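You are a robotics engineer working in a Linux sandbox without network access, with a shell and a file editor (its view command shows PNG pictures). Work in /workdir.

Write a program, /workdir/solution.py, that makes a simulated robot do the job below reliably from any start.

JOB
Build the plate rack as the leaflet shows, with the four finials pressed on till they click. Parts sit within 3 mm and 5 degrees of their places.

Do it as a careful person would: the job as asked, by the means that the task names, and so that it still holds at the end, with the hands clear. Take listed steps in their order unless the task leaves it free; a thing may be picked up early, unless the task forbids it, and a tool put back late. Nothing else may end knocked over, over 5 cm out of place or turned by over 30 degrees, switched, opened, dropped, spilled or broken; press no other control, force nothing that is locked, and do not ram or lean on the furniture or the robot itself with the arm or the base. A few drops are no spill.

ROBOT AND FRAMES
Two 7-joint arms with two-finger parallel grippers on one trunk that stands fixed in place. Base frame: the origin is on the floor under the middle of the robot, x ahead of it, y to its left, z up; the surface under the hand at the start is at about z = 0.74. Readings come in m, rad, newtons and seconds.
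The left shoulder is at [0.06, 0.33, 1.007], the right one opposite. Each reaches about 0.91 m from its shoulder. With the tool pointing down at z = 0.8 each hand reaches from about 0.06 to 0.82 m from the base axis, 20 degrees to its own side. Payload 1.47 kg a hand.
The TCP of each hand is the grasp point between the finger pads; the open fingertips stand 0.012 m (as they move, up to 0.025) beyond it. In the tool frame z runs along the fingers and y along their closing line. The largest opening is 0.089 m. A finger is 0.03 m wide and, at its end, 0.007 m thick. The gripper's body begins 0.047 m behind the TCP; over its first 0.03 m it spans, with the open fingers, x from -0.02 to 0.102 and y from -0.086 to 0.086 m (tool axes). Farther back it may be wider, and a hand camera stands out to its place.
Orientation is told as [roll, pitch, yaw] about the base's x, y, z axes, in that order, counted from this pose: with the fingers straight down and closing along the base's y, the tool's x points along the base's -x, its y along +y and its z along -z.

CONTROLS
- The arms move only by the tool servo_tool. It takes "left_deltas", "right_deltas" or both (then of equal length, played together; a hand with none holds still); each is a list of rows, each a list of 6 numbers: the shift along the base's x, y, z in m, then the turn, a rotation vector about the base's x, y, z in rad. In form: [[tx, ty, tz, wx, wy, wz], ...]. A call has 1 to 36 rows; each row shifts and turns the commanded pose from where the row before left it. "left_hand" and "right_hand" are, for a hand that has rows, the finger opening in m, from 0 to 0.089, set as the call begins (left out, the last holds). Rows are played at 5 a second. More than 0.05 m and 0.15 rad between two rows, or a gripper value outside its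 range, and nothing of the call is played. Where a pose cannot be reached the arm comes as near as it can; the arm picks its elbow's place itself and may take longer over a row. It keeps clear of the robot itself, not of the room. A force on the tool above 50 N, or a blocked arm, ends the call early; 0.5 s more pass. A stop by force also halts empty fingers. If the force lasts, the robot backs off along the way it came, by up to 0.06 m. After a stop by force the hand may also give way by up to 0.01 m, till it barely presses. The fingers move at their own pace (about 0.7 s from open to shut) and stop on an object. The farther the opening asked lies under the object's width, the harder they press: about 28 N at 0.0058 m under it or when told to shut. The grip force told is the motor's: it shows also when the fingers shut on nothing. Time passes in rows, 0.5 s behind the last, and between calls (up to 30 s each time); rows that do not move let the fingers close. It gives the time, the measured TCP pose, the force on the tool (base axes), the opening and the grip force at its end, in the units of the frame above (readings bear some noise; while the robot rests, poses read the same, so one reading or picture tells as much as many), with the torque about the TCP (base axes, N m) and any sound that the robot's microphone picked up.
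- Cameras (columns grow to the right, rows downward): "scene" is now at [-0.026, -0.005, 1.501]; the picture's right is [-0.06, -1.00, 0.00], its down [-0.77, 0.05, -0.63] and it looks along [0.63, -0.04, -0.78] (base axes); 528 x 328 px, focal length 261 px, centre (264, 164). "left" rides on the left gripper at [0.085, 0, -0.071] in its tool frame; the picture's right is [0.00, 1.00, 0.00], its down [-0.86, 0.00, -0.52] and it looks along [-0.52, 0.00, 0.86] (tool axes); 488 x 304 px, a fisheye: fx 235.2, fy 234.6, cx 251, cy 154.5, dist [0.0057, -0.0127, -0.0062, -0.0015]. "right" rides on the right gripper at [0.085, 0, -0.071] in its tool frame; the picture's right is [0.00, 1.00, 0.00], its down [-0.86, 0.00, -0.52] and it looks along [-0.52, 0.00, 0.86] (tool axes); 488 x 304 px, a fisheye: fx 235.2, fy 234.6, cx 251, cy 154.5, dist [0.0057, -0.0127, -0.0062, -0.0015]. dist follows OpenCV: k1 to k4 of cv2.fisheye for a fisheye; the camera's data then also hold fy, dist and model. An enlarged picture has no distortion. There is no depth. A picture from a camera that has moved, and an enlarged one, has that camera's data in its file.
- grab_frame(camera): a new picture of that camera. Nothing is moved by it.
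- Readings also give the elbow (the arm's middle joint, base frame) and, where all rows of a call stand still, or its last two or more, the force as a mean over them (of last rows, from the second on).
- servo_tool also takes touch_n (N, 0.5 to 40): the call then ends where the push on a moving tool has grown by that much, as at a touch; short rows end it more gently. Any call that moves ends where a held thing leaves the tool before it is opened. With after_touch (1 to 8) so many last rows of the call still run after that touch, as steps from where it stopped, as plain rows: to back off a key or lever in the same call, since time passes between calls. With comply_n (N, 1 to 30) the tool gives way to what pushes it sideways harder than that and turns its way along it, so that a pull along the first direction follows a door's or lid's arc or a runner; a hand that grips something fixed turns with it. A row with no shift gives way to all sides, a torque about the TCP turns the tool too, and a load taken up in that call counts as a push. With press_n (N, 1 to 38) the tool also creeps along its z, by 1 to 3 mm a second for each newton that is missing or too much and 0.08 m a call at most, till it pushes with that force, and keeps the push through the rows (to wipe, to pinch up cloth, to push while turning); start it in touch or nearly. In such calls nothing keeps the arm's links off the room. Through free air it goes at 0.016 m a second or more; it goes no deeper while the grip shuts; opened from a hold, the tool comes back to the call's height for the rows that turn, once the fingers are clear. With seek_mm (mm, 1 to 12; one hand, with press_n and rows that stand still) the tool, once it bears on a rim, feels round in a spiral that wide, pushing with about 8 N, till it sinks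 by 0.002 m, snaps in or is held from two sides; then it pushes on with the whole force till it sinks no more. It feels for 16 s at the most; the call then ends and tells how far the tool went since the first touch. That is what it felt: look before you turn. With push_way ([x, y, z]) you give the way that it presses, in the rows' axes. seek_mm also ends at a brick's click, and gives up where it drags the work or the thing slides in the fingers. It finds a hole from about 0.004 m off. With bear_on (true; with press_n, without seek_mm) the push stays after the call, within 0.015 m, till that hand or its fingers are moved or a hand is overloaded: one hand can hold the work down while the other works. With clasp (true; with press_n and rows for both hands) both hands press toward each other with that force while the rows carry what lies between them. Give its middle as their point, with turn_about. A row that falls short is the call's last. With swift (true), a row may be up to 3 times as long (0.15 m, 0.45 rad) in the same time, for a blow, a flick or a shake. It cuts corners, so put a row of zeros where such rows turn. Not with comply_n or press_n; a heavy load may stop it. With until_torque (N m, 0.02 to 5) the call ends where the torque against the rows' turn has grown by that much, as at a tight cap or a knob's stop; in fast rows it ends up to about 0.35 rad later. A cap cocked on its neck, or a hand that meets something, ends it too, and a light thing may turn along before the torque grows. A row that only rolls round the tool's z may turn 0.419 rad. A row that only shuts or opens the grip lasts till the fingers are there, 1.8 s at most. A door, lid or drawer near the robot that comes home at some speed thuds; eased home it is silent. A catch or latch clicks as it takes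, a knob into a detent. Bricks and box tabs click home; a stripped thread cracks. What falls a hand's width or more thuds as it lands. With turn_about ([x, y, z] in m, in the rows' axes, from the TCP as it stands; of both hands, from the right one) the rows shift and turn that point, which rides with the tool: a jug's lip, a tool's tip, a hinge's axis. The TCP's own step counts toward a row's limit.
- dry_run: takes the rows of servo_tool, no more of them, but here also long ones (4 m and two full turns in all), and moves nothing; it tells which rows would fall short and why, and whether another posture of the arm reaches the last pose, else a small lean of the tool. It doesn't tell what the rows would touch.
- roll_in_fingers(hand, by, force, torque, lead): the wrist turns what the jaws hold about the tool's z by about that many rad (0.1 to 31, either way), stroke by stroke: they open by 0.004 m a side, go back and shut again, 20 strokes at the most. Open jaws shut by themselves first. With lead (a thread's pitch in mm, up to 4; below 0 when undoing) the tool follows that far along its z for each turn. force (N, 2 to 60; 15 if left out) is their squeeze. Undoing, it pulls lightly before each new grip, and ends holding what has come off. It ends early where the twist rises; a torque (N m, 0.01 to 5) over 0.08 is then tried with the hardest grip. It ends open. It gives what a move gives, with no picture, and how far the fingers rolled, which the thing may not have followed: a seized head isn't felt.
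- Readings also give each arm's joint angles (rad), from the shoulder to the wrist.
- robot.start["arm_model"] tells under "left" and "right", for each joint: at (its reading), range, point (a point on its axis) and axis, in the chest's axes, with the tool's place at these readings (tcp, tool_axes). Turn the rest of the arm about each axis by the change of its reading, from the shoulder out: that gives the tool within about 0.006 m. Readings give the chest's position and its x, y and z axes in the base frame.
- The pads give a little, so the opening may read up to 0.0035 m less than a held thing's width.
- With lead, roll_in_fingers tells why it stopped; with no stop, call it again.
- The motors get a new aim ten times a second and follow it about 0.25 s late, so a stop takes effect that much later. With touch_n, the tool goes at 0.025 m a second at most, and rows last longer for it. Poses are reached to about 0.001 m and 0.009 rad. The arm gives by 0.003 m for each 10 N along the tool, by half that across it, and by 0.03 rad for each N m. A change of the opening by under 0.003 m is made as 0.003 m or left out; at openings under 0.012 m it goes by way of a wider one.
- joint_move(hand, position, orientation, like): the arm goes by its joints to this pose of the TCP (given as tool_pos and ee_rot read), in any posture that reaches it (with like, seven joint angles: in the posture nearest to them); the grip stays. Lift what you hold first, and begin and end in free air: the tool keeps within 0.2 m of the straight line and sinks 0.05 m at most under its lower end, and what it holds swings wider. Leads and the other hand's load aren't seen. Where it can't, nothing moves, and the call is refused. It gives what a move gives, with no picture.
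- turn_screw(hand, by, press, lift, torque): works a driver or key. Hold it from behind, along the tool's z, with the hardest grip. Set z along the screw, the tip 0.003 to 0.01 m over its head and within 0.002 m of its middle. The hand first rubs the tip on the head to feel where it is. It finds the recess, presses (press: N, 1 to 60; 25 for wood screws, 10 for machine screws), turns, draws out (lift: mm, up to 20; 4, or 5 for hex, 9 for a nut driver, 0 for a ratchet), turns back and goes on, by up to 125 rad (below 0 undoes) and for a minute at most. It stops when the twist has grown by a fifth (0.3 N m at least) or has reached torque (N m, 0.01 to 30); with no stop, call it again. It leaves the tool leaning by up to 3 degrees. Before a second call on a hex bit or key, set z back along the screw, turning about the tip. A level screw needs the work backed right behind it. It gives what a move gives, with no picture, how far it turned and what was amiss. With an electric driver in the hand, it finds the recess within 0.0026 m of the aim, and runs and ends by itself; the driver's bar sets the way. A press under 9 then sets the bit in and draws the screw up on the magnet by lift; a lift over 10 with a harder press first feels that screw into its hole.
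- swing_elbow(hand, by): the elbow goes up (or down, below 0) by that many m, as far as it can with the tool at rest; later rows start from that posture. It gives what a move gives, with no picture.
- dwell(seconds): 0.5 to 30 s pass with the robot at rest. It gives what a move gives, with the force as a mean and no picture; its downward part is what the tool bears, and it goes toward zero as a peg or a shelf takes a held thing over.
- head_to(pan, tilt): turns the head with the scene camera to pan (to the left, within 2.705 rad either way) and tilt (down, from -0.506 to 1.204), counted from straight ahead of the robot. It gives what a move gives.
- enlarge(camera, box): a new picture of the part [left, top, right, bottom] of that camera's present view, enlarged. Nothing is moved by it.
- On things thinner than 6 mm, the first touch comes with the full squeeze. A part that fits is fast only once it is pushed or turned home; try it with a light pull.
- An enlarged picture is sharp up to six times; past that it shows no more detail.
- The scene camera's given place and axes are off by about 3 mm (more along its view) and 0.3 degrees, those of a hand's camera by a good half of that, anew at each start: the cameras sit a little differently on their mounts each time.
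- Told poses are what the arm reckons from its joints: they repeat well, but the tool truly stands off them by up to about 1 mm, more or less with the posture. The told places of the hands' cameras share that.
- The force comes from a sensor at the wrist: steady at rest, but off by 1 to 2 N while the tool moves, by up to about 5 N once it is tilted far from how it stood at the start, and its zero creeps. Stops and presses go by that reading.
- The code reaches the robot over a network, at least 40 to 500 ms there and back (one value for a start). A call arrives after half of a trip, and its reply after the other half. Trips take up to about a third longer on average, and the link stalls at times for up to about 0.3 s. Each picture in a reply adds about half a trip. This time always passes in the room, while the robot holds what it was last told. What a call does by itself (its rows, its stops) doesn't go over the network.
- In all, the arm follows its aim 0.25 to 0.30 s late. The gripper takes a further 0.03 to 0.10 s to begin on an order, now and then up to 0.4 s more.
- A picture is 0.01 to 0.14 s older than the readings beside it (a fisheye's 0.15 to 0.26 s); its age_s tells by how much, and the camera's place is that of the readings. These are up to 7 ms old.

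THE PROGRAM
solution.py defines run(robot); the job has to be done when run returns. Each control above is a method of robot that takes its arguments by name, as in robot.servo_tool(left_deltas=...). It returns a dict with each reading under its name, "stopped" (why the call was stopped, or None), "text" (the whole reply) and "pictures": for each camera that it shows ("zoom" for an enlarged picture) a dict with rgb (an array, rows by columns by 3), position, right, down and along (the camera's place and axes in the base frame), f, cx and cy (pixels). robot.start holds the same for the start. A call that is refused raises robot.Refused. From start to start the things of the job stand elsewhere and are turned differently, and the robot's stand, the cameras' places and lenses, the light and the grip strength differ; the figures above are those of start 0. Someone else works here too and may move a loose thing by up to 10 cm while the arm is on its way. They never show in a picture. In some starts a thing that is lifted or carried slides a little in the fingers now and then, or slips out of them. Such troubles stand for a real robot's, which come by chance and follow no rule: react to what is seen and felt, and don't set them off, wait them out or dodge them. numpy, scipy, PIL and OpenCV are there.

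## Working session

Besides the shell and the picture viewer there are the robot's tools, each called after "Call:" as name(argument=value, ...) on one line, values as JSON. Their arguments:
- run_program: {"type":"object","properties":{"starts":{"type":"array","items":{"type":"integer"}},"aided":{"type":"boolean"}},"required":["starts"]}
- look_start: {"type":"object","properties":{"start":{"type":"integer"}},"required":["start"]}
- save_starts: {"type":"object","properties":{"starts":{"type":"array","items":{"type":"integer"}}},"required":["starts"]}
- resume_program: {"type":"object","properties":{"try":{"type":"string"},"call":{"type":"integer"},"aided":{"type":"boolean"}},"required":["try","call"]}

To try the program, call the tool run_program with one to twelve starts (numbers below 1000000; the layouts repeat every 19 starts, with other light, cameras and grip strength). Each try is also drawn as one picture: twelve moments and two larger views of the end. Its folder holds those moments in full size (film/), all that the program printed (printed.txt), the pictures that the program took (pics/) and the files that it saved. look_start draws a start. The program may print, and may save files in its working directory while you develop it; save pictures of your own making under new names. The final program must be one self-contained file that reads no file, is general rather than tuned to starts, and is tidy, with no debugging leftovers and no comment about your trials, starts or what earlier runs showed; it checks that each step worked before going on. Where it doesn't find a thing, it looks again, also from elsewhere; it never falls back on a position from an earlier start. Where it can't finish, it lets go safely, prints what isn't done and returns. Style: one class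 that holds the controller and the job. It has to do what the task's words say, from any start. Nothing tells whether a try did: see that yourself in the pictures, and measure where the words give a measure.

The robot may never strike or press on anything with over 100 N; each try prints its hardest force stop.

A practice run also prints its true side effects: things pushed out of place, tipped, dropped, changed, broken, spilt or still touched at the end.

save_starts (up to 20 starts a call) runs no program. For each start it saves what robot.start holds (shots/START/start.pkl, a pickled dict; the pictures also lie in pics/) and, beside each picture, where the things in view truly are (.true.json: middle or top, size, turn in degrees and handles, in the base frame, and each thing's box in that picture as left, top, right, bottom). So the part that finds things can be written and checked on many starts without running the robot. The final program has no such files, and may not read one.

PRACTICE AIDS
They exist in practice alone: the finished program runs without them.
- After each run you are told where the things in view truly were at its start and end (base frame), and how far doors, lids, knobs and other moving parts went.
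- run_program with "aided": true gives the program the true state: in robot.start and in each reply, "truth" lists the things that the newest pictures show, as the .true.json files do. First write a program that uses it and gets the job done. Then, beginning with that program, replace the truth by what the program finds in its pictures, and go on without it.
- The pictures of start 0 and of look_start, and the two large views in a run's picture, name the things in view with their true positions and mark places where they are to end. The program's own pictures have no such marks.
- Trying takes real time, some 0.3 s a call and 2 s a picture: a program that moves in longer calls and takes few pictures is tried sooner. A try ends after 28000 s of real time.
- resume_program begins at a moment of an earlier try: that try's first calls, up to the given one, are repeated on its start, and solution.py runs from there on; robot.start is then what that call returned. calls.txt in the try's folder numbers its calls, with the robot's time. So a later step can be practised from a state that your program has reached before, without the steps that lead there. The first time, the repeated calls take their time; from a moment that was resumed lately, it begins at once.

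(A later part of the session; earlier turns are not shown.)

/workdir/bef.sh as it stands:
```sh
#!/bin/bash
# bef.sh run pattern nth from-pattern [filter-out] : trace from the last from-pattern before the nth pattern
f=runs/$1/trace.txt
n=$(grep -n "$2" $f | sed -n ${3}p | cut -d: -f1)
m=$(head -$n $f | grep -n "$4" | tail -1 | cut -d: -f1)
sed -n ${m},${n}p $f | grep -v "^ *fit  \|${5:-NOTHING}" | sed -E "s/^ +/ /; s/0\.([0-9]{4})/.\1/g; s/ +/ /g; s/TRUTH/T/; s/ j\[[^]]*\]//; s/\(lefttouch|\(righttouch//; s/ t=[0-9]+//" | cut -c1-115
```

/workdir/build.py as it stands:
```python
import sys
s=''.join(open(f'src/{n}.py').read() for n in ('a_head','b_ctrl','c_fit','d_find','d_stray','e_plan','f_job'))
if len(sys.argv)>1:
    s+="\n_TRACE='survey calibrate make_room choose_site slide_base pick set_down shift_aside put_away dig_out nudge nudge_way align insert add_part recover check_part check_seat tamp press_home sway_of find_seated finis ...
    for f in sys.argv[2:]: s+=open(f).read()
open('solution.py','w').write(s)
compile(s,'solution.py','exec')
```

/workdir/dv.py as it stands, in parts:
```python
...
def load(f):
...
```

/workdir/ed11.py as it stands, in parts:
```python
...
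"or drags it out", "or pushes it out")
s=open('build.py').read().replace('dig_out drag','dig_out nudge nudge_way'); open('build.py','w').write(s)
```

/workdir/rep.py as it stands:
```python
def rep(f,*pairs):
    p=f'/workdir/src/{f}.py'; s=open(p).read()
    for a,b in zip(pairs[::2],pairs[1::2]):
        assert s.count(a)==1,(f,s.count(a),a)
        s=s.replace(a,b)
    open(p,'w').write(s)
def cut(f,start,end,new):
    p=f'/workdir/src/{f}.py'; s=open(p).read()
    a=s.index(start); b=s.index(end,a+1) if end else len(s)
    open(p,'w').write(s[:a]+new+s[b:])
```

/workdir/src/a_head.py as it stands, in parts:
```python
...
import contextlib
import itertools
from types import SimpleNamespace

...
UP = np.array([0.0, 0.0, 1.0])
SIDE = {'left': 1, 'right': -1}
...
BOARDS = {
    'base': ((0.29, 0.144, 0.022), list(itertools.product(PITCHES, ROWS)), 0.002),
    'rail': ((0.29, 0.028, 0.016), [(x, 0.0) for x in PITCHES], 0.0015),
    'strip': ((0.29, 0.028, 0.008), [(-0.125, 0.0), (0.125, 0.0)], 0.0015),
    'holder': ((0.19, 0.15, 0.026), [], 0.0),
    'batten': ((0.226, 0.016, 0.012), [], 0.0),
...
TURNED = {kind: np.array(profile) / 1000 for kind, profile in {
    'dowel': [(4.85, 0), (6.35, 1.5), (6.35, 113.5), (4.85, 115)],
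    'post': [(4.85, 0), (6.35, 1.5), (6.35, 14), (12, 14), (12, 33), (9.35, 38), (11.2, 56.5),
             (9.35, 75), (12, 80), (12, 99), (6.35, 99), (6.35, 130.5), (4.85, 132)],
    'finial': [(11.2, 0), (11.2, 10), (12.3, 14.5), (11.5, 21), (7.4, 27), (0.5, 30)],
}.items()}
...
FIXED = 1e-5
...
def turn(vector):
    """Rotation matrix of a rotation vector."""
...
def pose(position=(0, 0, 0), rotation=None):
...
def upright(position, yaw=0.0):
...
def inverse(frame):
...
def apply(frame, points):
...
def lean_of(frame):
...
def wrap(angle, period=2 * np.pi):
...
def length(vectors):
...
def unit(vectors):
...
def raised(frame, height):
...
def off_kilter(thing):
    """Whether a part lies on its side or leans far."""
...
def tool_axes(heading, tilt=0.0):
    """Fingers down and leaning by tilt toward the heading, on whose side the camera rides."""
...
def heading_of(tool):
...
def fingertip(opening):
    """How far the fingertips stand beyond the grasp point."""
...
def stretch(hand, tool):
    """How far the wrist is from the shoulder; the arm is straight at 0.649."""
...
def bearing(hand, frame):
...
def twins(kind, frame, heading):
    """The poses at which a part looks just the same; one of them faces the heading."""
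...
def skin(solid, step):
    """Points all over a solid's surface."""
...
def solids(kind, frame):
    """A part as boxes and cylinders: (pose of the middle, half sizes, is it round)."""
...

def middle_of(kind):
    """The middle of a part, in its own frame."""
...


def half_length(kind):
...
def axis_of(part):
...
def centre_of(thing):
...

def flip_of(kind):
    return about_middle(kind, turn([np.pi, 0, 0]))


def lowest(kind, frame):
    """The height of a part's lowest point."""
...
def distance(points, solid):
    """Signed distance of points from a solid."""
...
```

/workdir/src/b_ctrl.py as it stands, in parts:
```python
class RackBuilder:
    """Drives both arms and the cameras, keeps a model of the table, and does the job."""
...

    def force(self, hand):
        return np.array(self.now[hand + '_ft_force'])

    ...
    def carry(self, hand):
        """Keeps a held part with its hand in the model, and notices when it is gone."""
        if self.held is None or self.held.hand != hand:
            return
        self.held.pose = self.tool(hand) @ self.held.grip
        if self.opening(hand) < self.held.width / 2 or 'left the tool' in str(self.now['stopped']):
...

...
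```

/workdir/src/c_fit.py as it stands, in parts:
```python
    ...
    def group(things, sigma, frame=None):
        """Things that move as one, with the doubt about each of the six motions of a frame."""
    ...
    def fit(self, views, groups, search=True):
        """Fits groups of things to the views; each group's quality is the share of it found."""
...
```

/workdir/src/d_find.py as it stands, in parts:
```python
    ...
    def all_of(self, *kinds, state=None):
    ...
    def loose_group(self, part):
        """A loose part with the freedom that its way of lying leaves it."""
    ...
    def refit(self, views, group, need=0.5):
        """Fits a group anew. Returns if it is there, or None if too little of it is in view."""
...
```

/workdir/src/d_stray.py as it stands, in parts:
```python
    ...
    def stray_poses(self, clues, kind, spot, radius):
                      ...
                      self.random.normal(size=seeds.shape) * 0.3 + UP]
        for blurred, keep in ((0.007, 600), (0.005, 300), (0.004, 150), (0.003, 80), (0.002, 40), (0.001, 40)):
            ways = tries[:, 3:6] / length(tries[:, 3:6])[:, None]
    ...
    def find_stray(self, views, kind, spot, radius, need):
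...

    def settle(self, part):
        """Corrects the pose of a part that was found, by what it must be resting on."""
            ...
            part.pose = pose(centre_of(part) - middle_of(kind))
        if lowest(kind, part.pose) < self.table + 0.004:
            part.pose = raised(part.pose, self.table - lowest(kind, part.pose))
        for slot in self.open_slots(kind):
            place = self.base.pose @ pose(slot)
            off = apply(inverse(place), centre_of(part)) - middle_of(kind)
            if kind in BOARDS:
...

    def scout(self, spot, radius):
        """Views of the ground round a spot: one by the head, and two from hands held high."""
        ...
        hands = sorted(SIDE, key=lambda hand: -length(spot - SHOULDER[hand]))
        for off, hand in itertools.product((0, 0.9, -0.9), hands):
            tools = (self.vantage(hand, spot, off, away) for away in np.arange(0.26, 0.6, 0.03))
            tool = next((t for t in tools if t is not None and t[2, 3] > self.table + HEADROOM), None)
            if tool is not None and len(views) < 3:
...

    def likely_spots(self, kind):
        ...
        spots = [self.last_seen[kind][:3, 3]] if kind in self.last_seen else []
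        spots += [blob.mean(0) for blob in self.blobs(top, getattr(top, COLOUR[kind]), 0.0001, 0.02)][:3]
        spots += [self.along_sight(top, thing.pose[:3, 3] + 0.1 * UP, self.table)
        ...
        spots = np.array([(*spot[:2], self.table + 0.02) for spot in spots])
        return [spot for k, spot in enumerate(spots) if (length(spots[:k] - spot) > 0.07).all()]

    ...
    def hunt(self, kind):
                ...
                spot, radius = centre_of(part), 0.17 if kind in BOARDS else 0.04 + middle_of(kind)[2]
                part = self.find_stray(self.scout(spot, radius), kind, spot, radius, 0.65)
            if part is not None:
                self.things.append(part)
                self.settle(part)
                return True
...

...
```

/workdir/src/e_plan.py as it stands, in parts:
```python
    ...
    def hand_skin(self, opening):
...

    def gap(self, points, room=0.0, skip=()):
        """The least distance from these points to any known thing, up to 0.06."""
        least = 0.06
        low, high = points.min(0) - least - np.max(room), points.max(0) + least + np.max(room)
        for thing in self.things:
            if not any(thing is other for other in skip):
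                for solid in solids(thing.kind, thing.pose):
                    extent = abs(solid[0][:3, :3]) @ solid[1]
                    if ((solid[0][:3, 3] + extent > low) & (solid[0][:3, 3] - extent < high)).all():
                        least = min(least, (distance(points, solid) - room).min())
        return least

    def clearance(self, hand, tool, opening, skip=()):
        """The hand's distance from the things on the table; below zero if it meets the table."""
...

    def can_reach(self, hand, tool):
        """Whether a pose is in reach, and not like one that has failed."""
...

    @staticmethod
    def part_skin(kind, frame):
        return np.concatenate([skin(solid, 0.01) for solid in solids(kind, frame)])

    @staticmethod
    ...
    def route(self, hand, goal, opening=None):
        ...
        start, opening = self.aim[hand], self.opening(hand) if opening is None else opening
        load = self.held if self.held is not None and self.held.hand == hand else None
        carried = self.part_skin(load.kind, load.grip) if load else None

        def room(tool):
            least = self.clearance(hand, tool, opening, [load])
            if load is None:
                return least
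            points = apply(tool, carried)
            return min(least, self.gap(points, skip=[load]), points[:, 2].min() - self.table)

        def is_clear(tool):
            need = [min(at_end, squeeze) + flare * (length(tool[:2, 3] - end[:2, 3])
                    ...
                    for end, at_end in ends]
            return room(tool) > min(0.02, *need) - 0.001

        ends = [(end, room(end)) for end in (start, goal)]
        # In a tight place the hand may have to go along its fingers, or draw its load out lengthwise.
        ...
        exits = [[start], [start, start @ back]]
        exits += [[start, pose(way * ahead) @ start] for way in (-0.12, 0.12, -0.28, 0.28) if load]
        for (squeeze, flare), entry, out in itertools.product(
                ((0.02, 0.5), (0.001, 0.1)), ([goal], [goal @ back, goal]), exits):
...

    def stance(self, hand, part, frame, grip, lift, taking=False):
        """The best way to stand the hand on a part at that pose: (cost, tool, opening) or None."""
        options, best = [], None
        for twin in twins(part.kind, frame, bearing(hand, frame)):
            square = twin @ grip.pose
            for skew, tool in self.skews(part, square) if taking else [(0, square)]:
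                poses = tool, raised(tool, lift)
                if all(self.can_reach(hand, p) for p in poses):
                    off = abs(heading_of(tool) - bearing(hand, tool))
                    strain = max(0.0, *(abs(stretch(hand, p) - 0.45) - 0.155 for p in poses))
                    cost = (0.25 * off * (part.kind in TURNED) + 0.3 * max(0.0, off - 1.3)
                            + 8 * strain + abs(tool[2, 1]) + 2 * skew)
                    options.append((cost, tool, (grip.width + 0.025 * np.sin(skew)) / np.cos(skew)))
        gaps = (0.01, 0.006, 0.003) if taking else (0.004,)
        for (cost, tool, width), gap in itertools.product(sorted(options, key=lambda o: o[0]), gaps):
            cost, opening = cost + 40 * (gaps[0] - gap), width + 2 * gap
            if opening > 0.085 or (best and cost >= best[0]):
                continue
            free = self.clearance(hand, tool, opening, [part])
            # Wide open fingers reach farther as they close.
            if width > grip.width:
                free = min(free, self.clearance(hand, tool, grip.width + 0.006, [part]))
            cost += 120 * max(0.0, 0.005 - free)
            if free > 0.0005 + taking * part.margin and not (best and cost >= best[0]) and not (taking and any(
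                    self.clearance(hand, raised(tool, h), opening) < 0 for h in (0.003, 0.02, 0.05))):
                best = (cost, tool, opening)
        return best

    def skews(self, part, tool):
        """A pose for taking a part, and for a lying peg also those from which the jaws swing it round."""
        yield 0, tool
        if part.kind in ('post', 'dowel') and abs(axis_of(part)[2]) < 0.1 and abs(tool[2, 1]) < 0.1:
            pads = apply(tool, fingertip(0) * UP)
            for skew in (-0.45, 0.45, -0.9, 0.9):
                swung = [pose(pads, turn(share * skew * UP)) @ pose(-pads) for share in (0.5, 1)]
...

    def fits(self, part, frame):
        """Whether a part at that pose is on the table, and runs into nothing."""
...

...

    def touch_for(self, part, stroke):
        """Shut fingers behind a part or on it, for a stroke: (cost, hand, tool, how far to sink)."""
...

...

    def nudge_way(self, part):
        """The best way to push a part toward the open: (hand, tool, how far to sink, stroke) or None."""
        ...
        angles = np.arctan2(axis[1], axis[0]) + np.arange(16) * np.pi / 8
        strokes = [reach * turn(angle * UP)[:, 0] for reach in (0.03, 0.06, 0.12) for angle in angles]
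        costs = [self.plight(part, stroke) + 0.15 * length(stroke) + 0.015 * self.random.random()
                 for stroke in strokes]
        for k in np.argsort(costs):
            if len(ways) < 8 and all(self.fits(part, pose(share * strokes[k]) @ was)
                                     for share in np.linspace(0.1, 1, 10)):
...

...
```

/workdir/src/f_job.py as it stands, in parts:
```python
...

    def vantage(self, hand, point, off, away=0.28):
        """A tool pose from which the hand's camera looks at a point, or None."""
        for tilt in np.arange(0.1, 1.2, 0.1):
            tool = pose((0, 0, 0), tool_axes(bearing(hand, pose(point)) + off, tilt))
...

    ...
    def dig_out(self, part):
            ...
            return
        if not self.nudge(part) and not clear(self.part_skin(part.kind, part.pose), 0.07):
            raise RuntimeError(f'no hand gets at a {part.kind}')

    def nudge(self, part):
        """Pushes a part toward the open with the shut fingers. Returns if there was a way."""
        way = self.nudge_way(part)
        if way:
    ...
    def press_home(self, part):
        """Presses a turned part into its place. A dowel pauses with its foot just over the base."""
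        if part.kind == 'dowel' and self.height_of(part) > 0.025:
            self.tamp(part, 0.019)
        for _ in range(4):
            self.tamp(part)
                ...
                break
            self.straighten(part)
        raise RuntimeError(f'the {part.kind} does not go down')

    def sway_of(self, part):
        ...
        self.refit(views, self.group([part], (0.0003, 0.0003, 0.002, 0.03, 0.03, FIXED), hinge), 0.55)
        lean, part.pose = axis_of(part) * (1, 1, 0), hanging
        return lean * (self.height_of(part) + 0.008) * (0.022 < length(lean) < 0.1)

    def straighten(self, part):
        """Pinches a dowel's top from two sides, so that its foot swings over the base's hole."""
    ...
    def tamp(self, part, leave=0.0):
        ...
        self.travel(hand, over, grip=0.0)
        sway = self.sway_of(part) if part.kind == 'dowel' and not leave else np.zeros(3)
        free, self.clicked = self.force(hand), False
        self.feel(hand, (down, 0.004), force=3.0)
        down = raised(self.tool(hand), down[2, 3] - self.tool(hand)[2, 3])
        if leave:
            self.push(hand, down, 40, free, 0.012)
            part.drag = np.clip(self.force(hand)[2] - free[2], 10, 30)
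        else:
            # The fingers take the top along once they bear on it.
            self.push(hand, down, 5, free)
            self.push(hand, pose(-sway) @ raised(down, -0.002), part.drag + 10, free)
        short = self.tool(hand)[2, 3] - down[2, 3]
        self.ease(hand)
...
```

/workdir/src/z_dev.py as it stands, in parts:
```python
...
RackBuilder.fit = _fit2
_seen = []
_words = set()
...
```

```bash
cd /workdir; ./bef.sh 025_start102 "did not close" 1 "INJECT" "^ *#.* n[0-9][0-9] \|scout\|find_s\|=False\|=(ns\|WORD" | grep -v "fit ov.*q0.[0-5]" | cut -c1-135 | tail -14; echo; ./bef.sh 025_start102 "did not close" 2 "^ *pick" | cut -c1-135; echo; ./bef.sh 025_start104 "made out" 1 "^ *pick" | cut -c1-135;  echo; ./bef.sh 025_start108 "did not close" 1 "^ *pick" | cut -c1-135
```

```text
 fit ov079 dowel q0.97 n252 d[ 0.8 -1.8 -12.7 101.4 43.2 -0. ]
 fit ov080 dowel q0.97 n266 d[ 0.9 1.8 12.9 98.3 -41.6 0. ]
 =dowel@[.8724 .3392 .7447 y-78.1 l82.3]
 settle dowel@[.8724 .3392 .7447 y-78.1 l82.3]
 =True
 pick dowel@[.8724 .3392 .7463 y-78.1 l82.3] [.5560 -.0159 .7482 y94.0 l0.0] plan(left c=3.85 o=0.019 w=0.013 take=
 #551 l n9 [.8193 .3330 .8276 h19.9 t18.8] F[-0.4 0.3 0.2] o.0188 
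 check_part left dowel@[.8724 .3392 .7463 y-78.1 l82.3]
 fit ov081 dowel q0.77 n117 d[-0.9 0.3 -0. 0. -0. -1.6]
 #554 l n2 [.8182 .3334 .8173 h19.9 t18.8] F[-0.6 0.2 0.4] o.0188 
 T dowel [0.819 0.321 0.746] y-74 t90 [0.737, 0.755]
 #556 l n1 [.8185 .3335 .7778 h19.9 t18.8] F[0.1 0.5 1.6] o0.0 
 #557 l n1 [.8185 .3336 .7770 h19.9 t18.8] F[-0.4 0.1 0.2] o.0188 
PRINT Trouble: the fingers did not close on a dowel.

 pick dowel@[.8727 .3377 .7463 y106.0 l82.7] [.6929 .3300 .7402 y0.0 l0.0] plan(left c=2.03 o=0.033 w=0.013 take=[.
 #581 l n8 [.7742 .3086 .8333 h16.6 t19.7] F[0.1 0.5 0.2] o.0324 
 check_part left dowel@[.8727 .3377 .7463 y106.0 l82.7]
 fit ov098 dowel q0.92 n102 d[ -0.4 -0.2 -0. 0. -0. -11.5]
 #584 l n2 [.7744 .3089 .8230 h16.0 t19.7] F[-0.1 0.5 0.2] o.0324 
 #585 l n11 T3.5 [.7744 .3093 .7826 h16.0 t19.7] F[0.2 0.2 0.1] o.0324 
 #586 l n1 [.7744 .3093 .7826 h16.0 t19.7] F[0.2 0.3 0.3] o0.0 
 #587 l n1 [.7744 .3093 .7826 h16.0 t19.7] F[0.3 0.4 0.2] o.0328 
PRINT Trouble: the fingers did not close on a dowel.

 pick dowel@[.7127 .1407 .7464 y1.3 l89.9] [.5063 .0263 .7481 y92.1 l0.0] plan(left c=2.17 o=0.033 w=0.013 take=[.0
 #352 l n23 [.7145 .0831 .8201 h91.3 t-26.9] F[ 1.1 -1.2 1.6] o.0328 
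 check_part left dowel@[.7127 .1407 .7464 y1.3 l89.9]
 fit ov070 dowel q1.00 n186 d[-1. -1.2 -0. 0. 0. -2.9]
 #355 l n2 [.7133 .0817 .8099 h91.3 t-26.9] F[ 0.5 -0.7 1.6] o.0328 
 #356 l n11 T3.5 [.7140 .0812 .7693 h91.3 t-26.9] F[ 0.9 -0.9 2. ] o.0328 
 #357 l n1 [.7142 .0812 .7696 h91.3 t-26.9] F[ 0.9 -0.9 2.1] o.0125 
 T dowel [0.714 0.084 0.781] y-178 t90 [0.774, 0.789]
 #358 l n5 [.7136 .0815 .8048 h91.3 t-26.9] F[ 0.8 -0.6 1.4] o.0125 
 insert (-.0750,.0500,.0080)
 align
 T dowel [ 0.509 -0.072 0.934] y111 t180 [0.877, 0.992]
 #359 l n31 [.4835 -.0774 .9333 h10.4 t63.5] F[0.5 0.7 0.2] o.0125 
 fit ov071 base q0.27 n496 d[-0.5 -0.3 -0. 0. -0. -0. ] | dowel q0.84 n113 d[1.5 0.1 0.5 0.3 4.2 0.8]
 fit ov072 base q0.28 n500 d[-0.5 -0.5 -0. -0. -0. -0.2] | dowel q0.84 n111 d[1.9 0.2 0.5 0.3 3.7 0.8]
PRINT Trouble: the dowel in the hand and the rack cannot be made out.

 pick strip@[.5479 -.3336 .7500 y167.9 l43.0] [.5407 -.3900 .7402 y0.0 l0.0] plan(right c=0.09 o=0.048 w=0.028 take
 #1235 r n22 [.4874 -.3228 .8130 h-11.9 t0.1] F[-0.9 -0.3 -0.4] o.0479 
 #1236 r n3 [.4884 -.3229 .8139 h-11.9 t0.1] F[-1. -0.3 -0.5] o.0479 
 check_part right strip@[.5479 -.3336 .7500 y167.9 l43.0]
 fit ov589 strip q0.92 n208 d[ 0.7 -0.1 -0.5 2.6 -3.5 -2.7]
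 #1239 r n2 [.4889 -.3226 .8030 h-12.4 t0.0] F[-1.3 0. -0.2] o.0479 
 WORD stopped in row 11 (right hand): the force on the tool changed by as much as was asked; the commanded pose now
 #1240 r n11 T3.5 [.4884 -.3230 .7637 h-12.4 t0.1] F[-0.9 -0.2 -0.4] o.0479 STOP 11  
 #1241 r n1 [.4882 -.3228 .7646 h-12.4 t0.1] F[-0.7 0.1 -0.3] o.0479 
 #1242 r n1 [.4884 -.3234 .7654 h-12.4 t0.1] F[-1.3 -1.6 2.4] o0.008 
 #1243 r n1 [.4885 -.3223 .7652 h-12.4 t0.0] F[-0.8 -0.3 -0.5] o.0473 
PRINT Trouble: the fingers did not close on a strip.
```

```bash
cd /workdir; cat > ed13.py <<'EOF'
from rep import rep, cut
# --- steering of dowels
rep('f_job',
"""        \"\"\"Presses a turned part into its place. A dowel pauses with its foot just over the base.\"\"\"
        if part.kind == 'dowel' and self.height_of(part) > 0.025:
            self.tamp(part, 0.019)
""",
"""        \"\"\"Presses a turned part into its place. A dowel pauses on its way, to be steered.\"\"\"
        for leave in (0.055, 0.019):
            if part.kind == 'dowel' and self.height_of(part) > leave + 0.006:
                self.tamp(part, leave)
""",
"""                break
            self.straighten(part)
""",
"""                break
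            part.drag = min(part.drag + 5, 30)
            self.straighten(part)
""",
"""        lean, part.pose = axis_of(part) * (1, 1, 0), hanging
        return lean * (self.height_of(part) + 0.008) * (0.022 < length(lean) < 0.1)
""",
"""        lean, part.pose = axis_of(part) * (1, 1, 0), hanging
        sway = lean * (self.height_of(part) + 0.008)
        return sway * (0.0005 < length(sway) < 0.004)
""",
"""        sway = self.sway_of(part) if part.kind == 'dowel' and not leave else np.zeros(3)
""",
"""        sway = self.sway_of(part) if part.kind == 'dowel' and proud + leave < 0.08 else np.zeros(3)
""",
"""        if leave:
            self.push(hand, down, 40, free, 0.012)
            part.drag = np.clip(self.force(hand)[2] - free[2], 10, 30)
        else:
            # The fingers take the top along once they bear on it.
            self.push(hand, down, 5, free)
            self.push(hand, pose(-sway) @ raised(down, -0.002), part.drag + 10, free)
""",
"""        limit = 40 if leave else part.drag + 10
        # The fingers take the top along once it slides under them.
        if sway.any():
            self.push(hand, raised(self.tool(hand), -0.0018), limit, free)
        self.push(hand, pose(-sway) @ raised(down, -0.002 * (not leave)), limit, free, 0.012 if leave else 0.005)
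        if leave:
            part.drag = np.clip(self.force(hand)[2] - free[2], 10, 30)
""")
# --- faster gaps
cut('e_plan', "    def gap(self", "    def clearance", '''    def gap(self, points, room=0.0, skip=()):
        """The least distance from these points to any known thing, up to 0.06."""
        least = 0.06
        low, high = points.min(0) - least - np.max(room), points.max(0) + least + np.max(room)
        for thing in self.things:
            if least > -0.01 and not any(thing is other for other in skip):
                bodies, lows, highs = boxed(thing.kind, thing.pose.tobytes())
                for k in np.flatnonzero(((highs > low) & (lows < high)).all(1)):
                    least = min(least, (distance(points, bodies[k]) - room).min())
        return least

''')
rep('a_head', "import itertools\n", "import functools\nimport itertools\n",
"def middle_of(kind):", '''@functools.lru_cache(500)
def boxed(kind, pose_bytes):
    """A part's solids, and the lowest and highest corners of upright boxes round them."""
    bodies = solids(kind, np.frombuffer(pose_bytes).reshape(4, 4))
    middles = np.array([frame[:3, 3] for frame, _, _ in bodies])
    extents = np.array([abs(frame[:3, :3]) @ half for frame, half, _ in bodies])
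    return bodies, middles - extents, middles + extents


def middle_of(kind):''')
# --- load in the clearance
rep('e_plan',
"""        load = self.held if self.held is not None and self.held.hand == hand else None
        carried = self.part_skin(load.kind, load.grip) if load else None

        def room(tool):
            least = self.clearance(hand, tool, opening, [load])
            if load is None:
                return least
            points = apply(tool, carried)
            return min(least, self.gap(points, skip=[load]), points[:, 2].min() - self.table)

""", "\n",
"return room(tool) > min(0.02, *need)", "return self.room(hand, tool, opening) > min(0.02, *need)",
"ends = [(end, room(end)) for", "ends = [(end, self.room(hand, end, opening)) for",
"for way in (-0.12, 0.12, -0.28, 0.28) if load]", "for way in (-0.12, 0.12, -0.28, 0.28)\n                  if self.holds(hand)]",
"    def can_reach(self", '''    def room(self, hand, tool, opening, skip=()):
        """The clearance of a hand together with what it holds."""
        if not self.holds(hand):
            return self.clearance(hand, tool, opening, skip)
        points, skip = self.part_skin(self.held.kind, tool @ self.held.grip), [self.held, *skip]
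        return min(self.clearance(hand, tool, opening, skip), self.gap(points, skip=skip),
                   points[:, 2].min() - self.table)

    def can_reach(self''',
"""    @staticmethod
    def part_skin(kind, frame):
        return np.concatenate([skin(solid, 0.01) for solid in solids(kind, frame)])
""",
"""    def part_skin(self, kind, frame):
        if kind not in self.skins:
            self.skins[kind] = np.concatenate([skin(solid, 0.01) for solid in solids(kind, np.eye(4))])
        return apply(frame, self.skins[kind])
""")
rep('b_ctrl', """        if self.held is None or self.held.hand != hand:
            return
""", """        if not self.holds(hand):
            return
""", "    def force(self, hand):", """    def holds(self, hand):
        return self.held is not None and self.held.hand == hand

    def force(self, hand):""")
cut('e_plan', "    def stance(self", "    def fits(self", '''    def stance(self, hand, part, frame, grip, lift, taking=False):
        """The best way to stand the hand on a part at that pose: (cost, tool, opening) or None."""
        options, best = [], None
        # A lying peg may be taken askew, for the closing jaws swing it round.
        swings = taking and part.kind in ('post', 'dowel') and abs(frame[2, 2]) < 0.1
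        for twin in twins(part.kind, frame, bearing(hand, frame)):
            square = twin @ grip.pose
            pads = apply(square, fingertip(0) * UP)
            for skew in (0, -0.45, 0.45, -0.9, 0.9) if swings and abs(square[2, 1]) < 0.1 else (0,):
                tool = about_point(pads, skew) @ square
                poses = tool, raised(tool, lift)
                if tool[2, 2] < 0 and all(self.can_reach(hand, p) for p in poses):
                    off = abs(heading_of(tool) - bearing(hand, tool))
                    strain = max(0.0, *(abs(stretch(hand, p) - 0.45) - 0.155 for p in poses))
                    options.append((0.25 * off * (part.kind in TURNED) + 0.3 * max(0.0, off - 1.3)
                                    + 8 * strain + abs(tool[2, 1]) + 2 * abs(skew), tool, skew, pads))
        gaps = (0.01, 0.006, 0.003) if taking else (0.004,)
        for (cost, tool, skew, pads), gap in itertools.product(sorted(options, key=lambda o: o[0]), gaps):
            cost += 40 * (gaps[0] - gap)
            opening = (grip.width + 0.025 * abs(np.sin(skew))) / np.cos(skew) + 2 * gap
            if opening > 0.085 or (best and cost >= best[0]):
                continue
            free = self.clearance(hand, tool, opening, [part])
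            cost += 120 * max(0.0, 0.005 - free)
            if free < 0.0005 + taking * part.margin or (best and cost >= best[0]):
                continue
            if taking and any(self.clearance(hand, raised(tool, h), opening) < 0 for h in (0.003, 0.02, 0.05)):
                continue
            if not skew or (self.clearance(hand, tool, grip.width, [part]) > 0 and all(
                    self.fits(part, about_point(pads, share * skew) @ frame) for share in (0.5, 1))):
                best = (cost, tool, opening)
        return best

''')
rep('a_head', "def flip_of(kind):", '''def about_point(point, yaw):
    """Turns things about the upright line through a point."""
    return upright(point, yaw) @ pose(-point)


def flip_of(kind):''')
# --- nudging with a stick
cut('e_plan', "    def touch_for(self", "    def nudge_way", '''    def probe(self):
        """What parts are pushed with, the shut fingers or a held dowel: its skin, its tip, its hands."""
        if self.held is not None:
            stick = self.part_skin(self.held.kind, self.held.grip)
            return stick, stick[stick[:, 2] > stick[:, 2].max() - 0.006], [self.held.hand]
        tip = [(x, y, fingertip(0)) for x in (-0.015, 0.015) for y in (-0.007, 0.007)]
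        return self.hand_skin(0.0)[0], np.array(tip), list(SIDE)

    def touch_for(self, part, stroke):
        """The probe behind a part or on it, ready for a stroke: (cost, hand, tool, how far to sink)."""
        way, floor = unit(stroke), lowest(part.kind, part.pose) + 0.002
        across = length(np.cross(way, axis_of(part)))
        body, (probe, tip, hands) = solids(part.kind, part.pose), self.probe()
        opening = self.held.width if self.held else 0.0

        def depth(tool):
            return -min(distance(apply(tool, probe), solid).min() for solid in body)

        # What would roll away under the fingers is only pushed from behind.
        steady = self.held is None and (part.kind in BOARDS or (part.kind != 'finial' and across < 0.4))
        choices = (np.arange(9) * 0.15, np.linspace(-1, 1, 9), np.linspace(-0.012, 0.012, 5) * (not self.held),
                   (0, steady), np.arange(24) * np.pi / 12, (0, 0, -np.pi / 2, np.pi / 2))
        draws = np.stack([self.random.choice(values, 600) for values in choices], 1)
        costs = abs(draws) @ (0.3, 0.5 * across, 30, 0.5, 0, 0.1)
        for k in np.argsort(costs):
            tilt, along, aside, on_top, heading, spin = draws[k]
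            axes = tool_axes(heading, tilt) @ turn(spin * UP)
            ends = tip @ axes.T
            spot = centre_of(part) + along * half_length(part.kind) * axis_of(part)
            spot += aside * (1 - on_top) * np.cross(UP, way)
            tool = pose((*spot[:2], floor) - ends[ends[:, 2] < ends[:, 2].min() + 0.001].mean(0), axes)
            able = [hand for hand in hands if self.can_reach(hand, pose(stroke) @ tool)]
            if not able or depth(tool) < 0.002:
                continue
            while depth(tool) > 0.003 * (on_top - 1):
                tool = pose(0.0015 * UP if on_top else -0.003 * way) @ tool
            path = [raised(tool, 0.012)] + [pose(share * stroke) @ tool for share in (0, 1, 0.5, 0.25, 0.75)]
            for hand in able:
                if all(self.can_reach(hand, p) and self.room(hand, p, opening, [part]) > 0.001 for p in path):
                    with contextlib.suppress(RuntimeError):
                        self.route(hand, path[0], opening)
                        return costs[k], hand, tool, 0.007 * on_top
        return None

''')
rep('e_plan', """        costs = [self.plight(part, stroke) + 0.15 * length(stroke) + 0.015 * self.random.random()
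                 for stroke in strokes]
""", """        # A long part follows the probe only lengthwise or crosswise.
        costs = [self.plight(part, stroke) + 0.15 * length(stroke) + 0.015 * self.random.random()
                 + 0.08 * (part.kind != 'finial') * (k % 4 > 0) for k, stroke in enumerate(strokes)]
""", "for reach in (0.03, 0.06, 0.12) for angle", "for reach in (0.03, 0.055, 0.08, 0.12) for angle",
"if len(ways) < 8 and", "if len(ways) < 6 and")
rep('f_job', """        if not self.nudge(part) and not clear(self.part_skin(part.kind, part.pose), 0.07):
            raise RuntimeError(f'no hand gets at a {part.kind}')
""", """        if self.is_on_rack(part) and self.poke(part):
            return
        if not self.nudge(part) and not clear(self.part_skin(part.kind, part.pose), 0.07):
            raise RuntimeError(f'no hand gets at a {part.kind}')

    def poke(self, part):
        \"\"\"Pushes a part inside the rack with a spare dowel. Returns if there was a way.\"\"\"
        spares = self.all_of('dowel', state='loose') + self.all_of('dowel', state='stored')
        for spare in (spare for spare in spares if spare is not part and not off_kilter(spare)):
            goal = raised(self.base.pose, 0.025)
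            plan = self.plan(spare, goal, aside=True)
            if plan:
                self.pick(spare, goal, plan, aside=True)
                moved = self.nudge(part)
                self.put_away()
                return moved
        return False
""", "with the shut fingers. Returns if there was a way.\"\"\"\n        way = self.nudge_way", "with the probe. Returns if there was a way.\"\"\"\n        way = self.nudge_way")
# --- looking into the rack
rep('f_job', """    def vantage(self, hand, point, off, away=0.28):""", """    def vantage(self, hand, point, off, away=0.28, least_tilt=0.1):""",
"for tilt in np.arange(0.1, 1.2, 0.1):", "for tilt in np.arange(least_tilt, 1.2, 0.1):")
rep('d_stray', """        for off, hand in itertools.product((0, 0.9, -0.9), hands):
            tools = (self.vantage(hand, spot, off, away) for away in np.arange(0.26, 0.6, 0.03))
""", """        along, across, _ = apply(inverse(self.base.pose), spot)
        caged = self.all_of('rail', state='built') and abs(along) < 0.145 and abs(across) < 0.04
        for off, hand in itertools.product((0, 0.9, -0.9), hands):
            point, tilt = spot, 0.1
            if caged:
                # The rails hide the base from all sides but straight above.
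                shift = 0.06 * SIDE[hand] * np.sign(self.base.pose[1, 0])
                point, tilt = apply(self.base.pose, (along + shift, 0, 0.03)), 0.55
            tools = (self.vantage(hand, point, off, away, tilt) for away in np.arange(0.26, 0.6, 0.03))
""",
"""        spots += [blob.mean(0) for""", """        spots += [self.base.pose[:3, 3]] * bool(self.all_of('rail', state='built'))
        spots += [blob.mean(0) for""",
"if (length(spots[:k] - spot) > 0.07).all()]", "if k < 2 or (length(spots[:k] - spot) > 0.07).all()]",
"""        for blurred, keep in ((0.007, 600)""", """        if kind == 'dowel':
            # Wood on wood gives little promise, so the base's top is tried all over.
            flat = self.random.uniform(-1, 1, (30000, 6)) * (0.14, 0.07, 0, 1, 1, 0) + (0, 0, 0.0284, 0, 0, 0)
            tries = np.r_[tries, np.c_[apply(self.base.pose, flat[:, :3]), flat[:, 3:], tries[:30000, 6:]]]
        for blurred, keep in ((0.007, 600)""",
"""    def settle(self, part):""", """    def settle(self, part, views):""",
"""        if lowest(kind, part.pose) < self.table + 0.004:
            part.pose = raised(part.pose, self.table - lowest(kind, part.pose))
""", """        if lowest(kind, part.pose) < self.table + 0.004:
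            part.pose = raised(part.pose, self.table - lowest(kind, part.pose))
        if kind in ('post', 'dowel') and abs(axis_of(part)[2]) < 0.3:
            self.lay_flat(part, views)
""",
"""    def scout(self, spot, radius):""", """    def lay_flat(self, part, views):
        \"\"\"Takes a nearly level peg to lie on the table or the base, if the views agree as well.\"\"\"
        found, axis, middle = part.pose, axis_of(part), centre_of(part)
        free = self.loose_group(part)
        self.fit(views, [free], search=False)
        level = Rotation.align_vectors([axis * (1, 1, 0)], [axis])[0].as_matrix()
        flat = pose(middle, level) @ pose(-middle) @ found
        on_base = (abs(apply(inverse(self.base.pose), middle)[:2]) < (0.145, 0.072)).all()
        part.pose = raised(flat, self.table + 0.022 * on_base - lowest(part.kind, flat))
        slid = self.group([part], (0.006, 0.006, FIXED, FIXED, FIXED, 0.08), pose(centre_of(part)))
        if not (self.refit(views, slid, 0.85 * free.quality) and self.fits(part, part.pose)):
            part.pose = found

    def scout(self, spot, radius):""",
"""                part = self.find_stray(self.scout(spot, radius), kind, spot, radius, 0.65)
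""", """                views = self.scout(spot, radius)
                part = self.find_stray(views, kind, spot, radius, 0.65)
""", "self.settle(part)", "self.settle(part, views)")
s=open('build.py').read().replace('dig_out nudge','dig_out poke lay_flat nudge'); open('build.py','w').write(s)
s=open('src/z_dev.py').read().replace("_seen = []","""_stray = RackBuilder.find_stray
def _stray2(self, views, *a):
    if _PICKLE:
        vs = [SimpleNamespace(**{**vars(v), 'maps': {}, 'rgb': np.clip(v.rgb + .5, 0, 255).astype(np.uint8)}) for v in views]
        _pk.dump((vs, a, _seen, {k: v for k, v in self.__dict__.items() if k not in ('robot', 'skins', 'top', 'lens', 'now', 'bare')}), open(f'fs{_ncall[0]:04d}.pkl', 'wb'))
    return _stray(self, views, *a)
RackBuilder.find_stray = _stray2
_seen = []"""); open('src/z_dev.py','w').write(s)
EOF
python3 ed13.py; python3 build.py dev
cat > n2.py <<'EOF'
from world import *
# in-rack cases from run 025: layout, built, base, centre, truth yaw
CASES=[(5,4,(.558,.08,102),(.579,.076),175),(6,2,(.604,.082,90),(.619,.182),180),(7,5,(.602,.064,94),(.613,.098),-5),(8,6,(.635,.025,84),(.624,.043),-1),(10,6,(.574,.077,103),(.58,.026),14),(13,3,(.56,.105,92),(.577,.096),-4),(15,1,(.522,.157,92),(.555,.224),-175),(2,1,(.622,-.021,83),(.62,.043),-21)]
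for k,n,base,c,yaw in CASES[int(sys.argv[1])::2]:
    S=world(k,'dowel',n,base); p=lying(S,'dowel',*c,yaw+90,.762); B=L.inverse(S.base.pose)
    say=lambda:f"{L.apply(B,L.centre_of(p))[:2].round(3)} a{L.wrap(np.radians(yaw+90-base[2]),np.pi)*57:.0f}"
    t=time.time(); o=f'{k} n{n} {say()} take={bool(S.any_take(p))} {time.time()-t:.0f}s'
    sp=S.all_of('dowel',state='stored')[0]; plan=S.plan(sp,L.raised(S.base.pose,.025),aside=True)
    o+=f' plan {plan and plan.hand}'
    if plan:
        tk=sp.pose@plan.take; S.aim[plan.hand]=L.raised(tk,.035); sp.grip=plan.hold; sp.pose=S.aim[plan.hand]@plan.hold; sp.hand,sp.width,sp.state=plan.hand,plan.width,'held'; S.held=sp
        for it in range(3):
            t=time.time(); w=S.nudge_way(p)
            if not w: o+=f' | none {time.time()-t:.0f}s'; break
            p.pose=L.pose(w[3])@p.pose; ok=bool(S.any_take(p)); o+=f' | lean{np.degrees(L.lean_of(w[1]@sp.grip)):.0f} {say()} {ok} {time.time()-t:.0f}s'
            if ok: break
    print(o,flush=True)
EOF
(python3 n2.py 0 & python3 n2.py 1; wait) 2>&1 | tail -12
```

```text
6 n2 [ 0.1   -0.015] a0 take=False 5s plan left | lean20 [ 0.155 -0.015] a0 True 22s
8 n6 [0.017 0.013] a5 take=False 6s plan left | lean20 [-0.103  0.002] a5 True 39s
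13 n3 [-0.01  -0.017] a-6 take=False 6s plan left | lean20 [-0.129 -0.004] a-6 True 32s
5 n4 [-0.008 -0.02 ] a-17 take=False 7s plan left | lean14 [-0.123  0.015] a-17 True 109s
7 n5 [ 0.033 -0.013] a-9 take=False 6s plan left | lean20 [ 0.152 -0.032] a-9 True 36s
10 n6 [-0.051  0.006] a1 take=False 7s plan left | lean20 [-0.171  0.004] a1 True 19s
2 n1 [0.063 0.01 ] a-14 take=False 6s plan left | lean20 [ 0.18  -0.019] a-14 True 70s
15 n1 [ 0.066 -0.035] a3 take=False 6s plan left | lean14 [ 0.121 -0.032] a3 True 108s
```

```bash
cd /workdir && ls && wc -l src/*.py && python3 build.py dev && (timeout 560 python3 mock2.py 3 18 | tail -15)
```

```text
bef.sh
build.py
data
dcol.py
dd.py
depth.py
dpl.py
drop.py
dshow.py
dst.py
dst2.py
dstat.py
dv.py
dv2.py
e1.py
e2.py
e3.py
e4.py
ed1.py
ed10.py
ed11.py
ed12.py
ed13.py
ed2.py
ed3.py
ed4.py
ed5.py
ed6.py
ed7.py
ed8.py
ed9.py
ev.sh
forces.py
hv.py
inject.py
inject2.py
inject3.py
kin.py
l1.txt
l2.txt
lib0.py
m.png
m0.png
m1.png
m2.png
mkres.py
mock.py
mock2.py
mont.py
n1.py
n2.py
o0.png
o9.png
pics
pre.sh
probe1.py
rep.py
runs
seg.sh
shots
show.py
sol_off.py
solution.py
src
src_bak_ctx5
src_bak_ctx6
src_bak_ctx7
src_bak_ctx8
start0
t1.py
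t2.py
t3.py
t4.py
t5.py
t6.py
t7.py
t8.py
tr.sh
vt.py
world.py
   504 src/a_head.py
   196 src/b_ctrl.py
   191 src/c_fit.py
   268 src/d_find.py
   256 src/d_stray.py
   346 src/e_plan.py
   636 src/f_job.py
   105 src/z_dev.py
  2502 total
3 25 [0, 0, 0, 0, 0] cpu 33 route 7 max 0.7 390 2459 pl0.0 pl0.0 pl0.0 pl0.0 rr0.1 rr0.0 dr0.0 dr0.0 dr0.0 dl0.1 dl0.0 dl0.0 dl0.0 dl0.0 sr0.1 sr0.0 fl0.2 fl0.5 fr0.8 fl0.9
18 25 [0, 0, 0, 0, 0] cpu 16 route 6 max 0.4 451 2783 f*l0.1 f*l0.0 f*l0.1 f*l0.0 pl0.1 pl0.0 pl0.0 pl0.2 rr0.3 r*r0.1 rr0.0 dl0.1 dl0.0 dl0.0 dl0.0 dl0.0 dl0.0 dl0.0 dl0.1 sr0.2 s*r0.0 sr0.0 fr0.1 fr0.1 fl0.2 fl0.2
```

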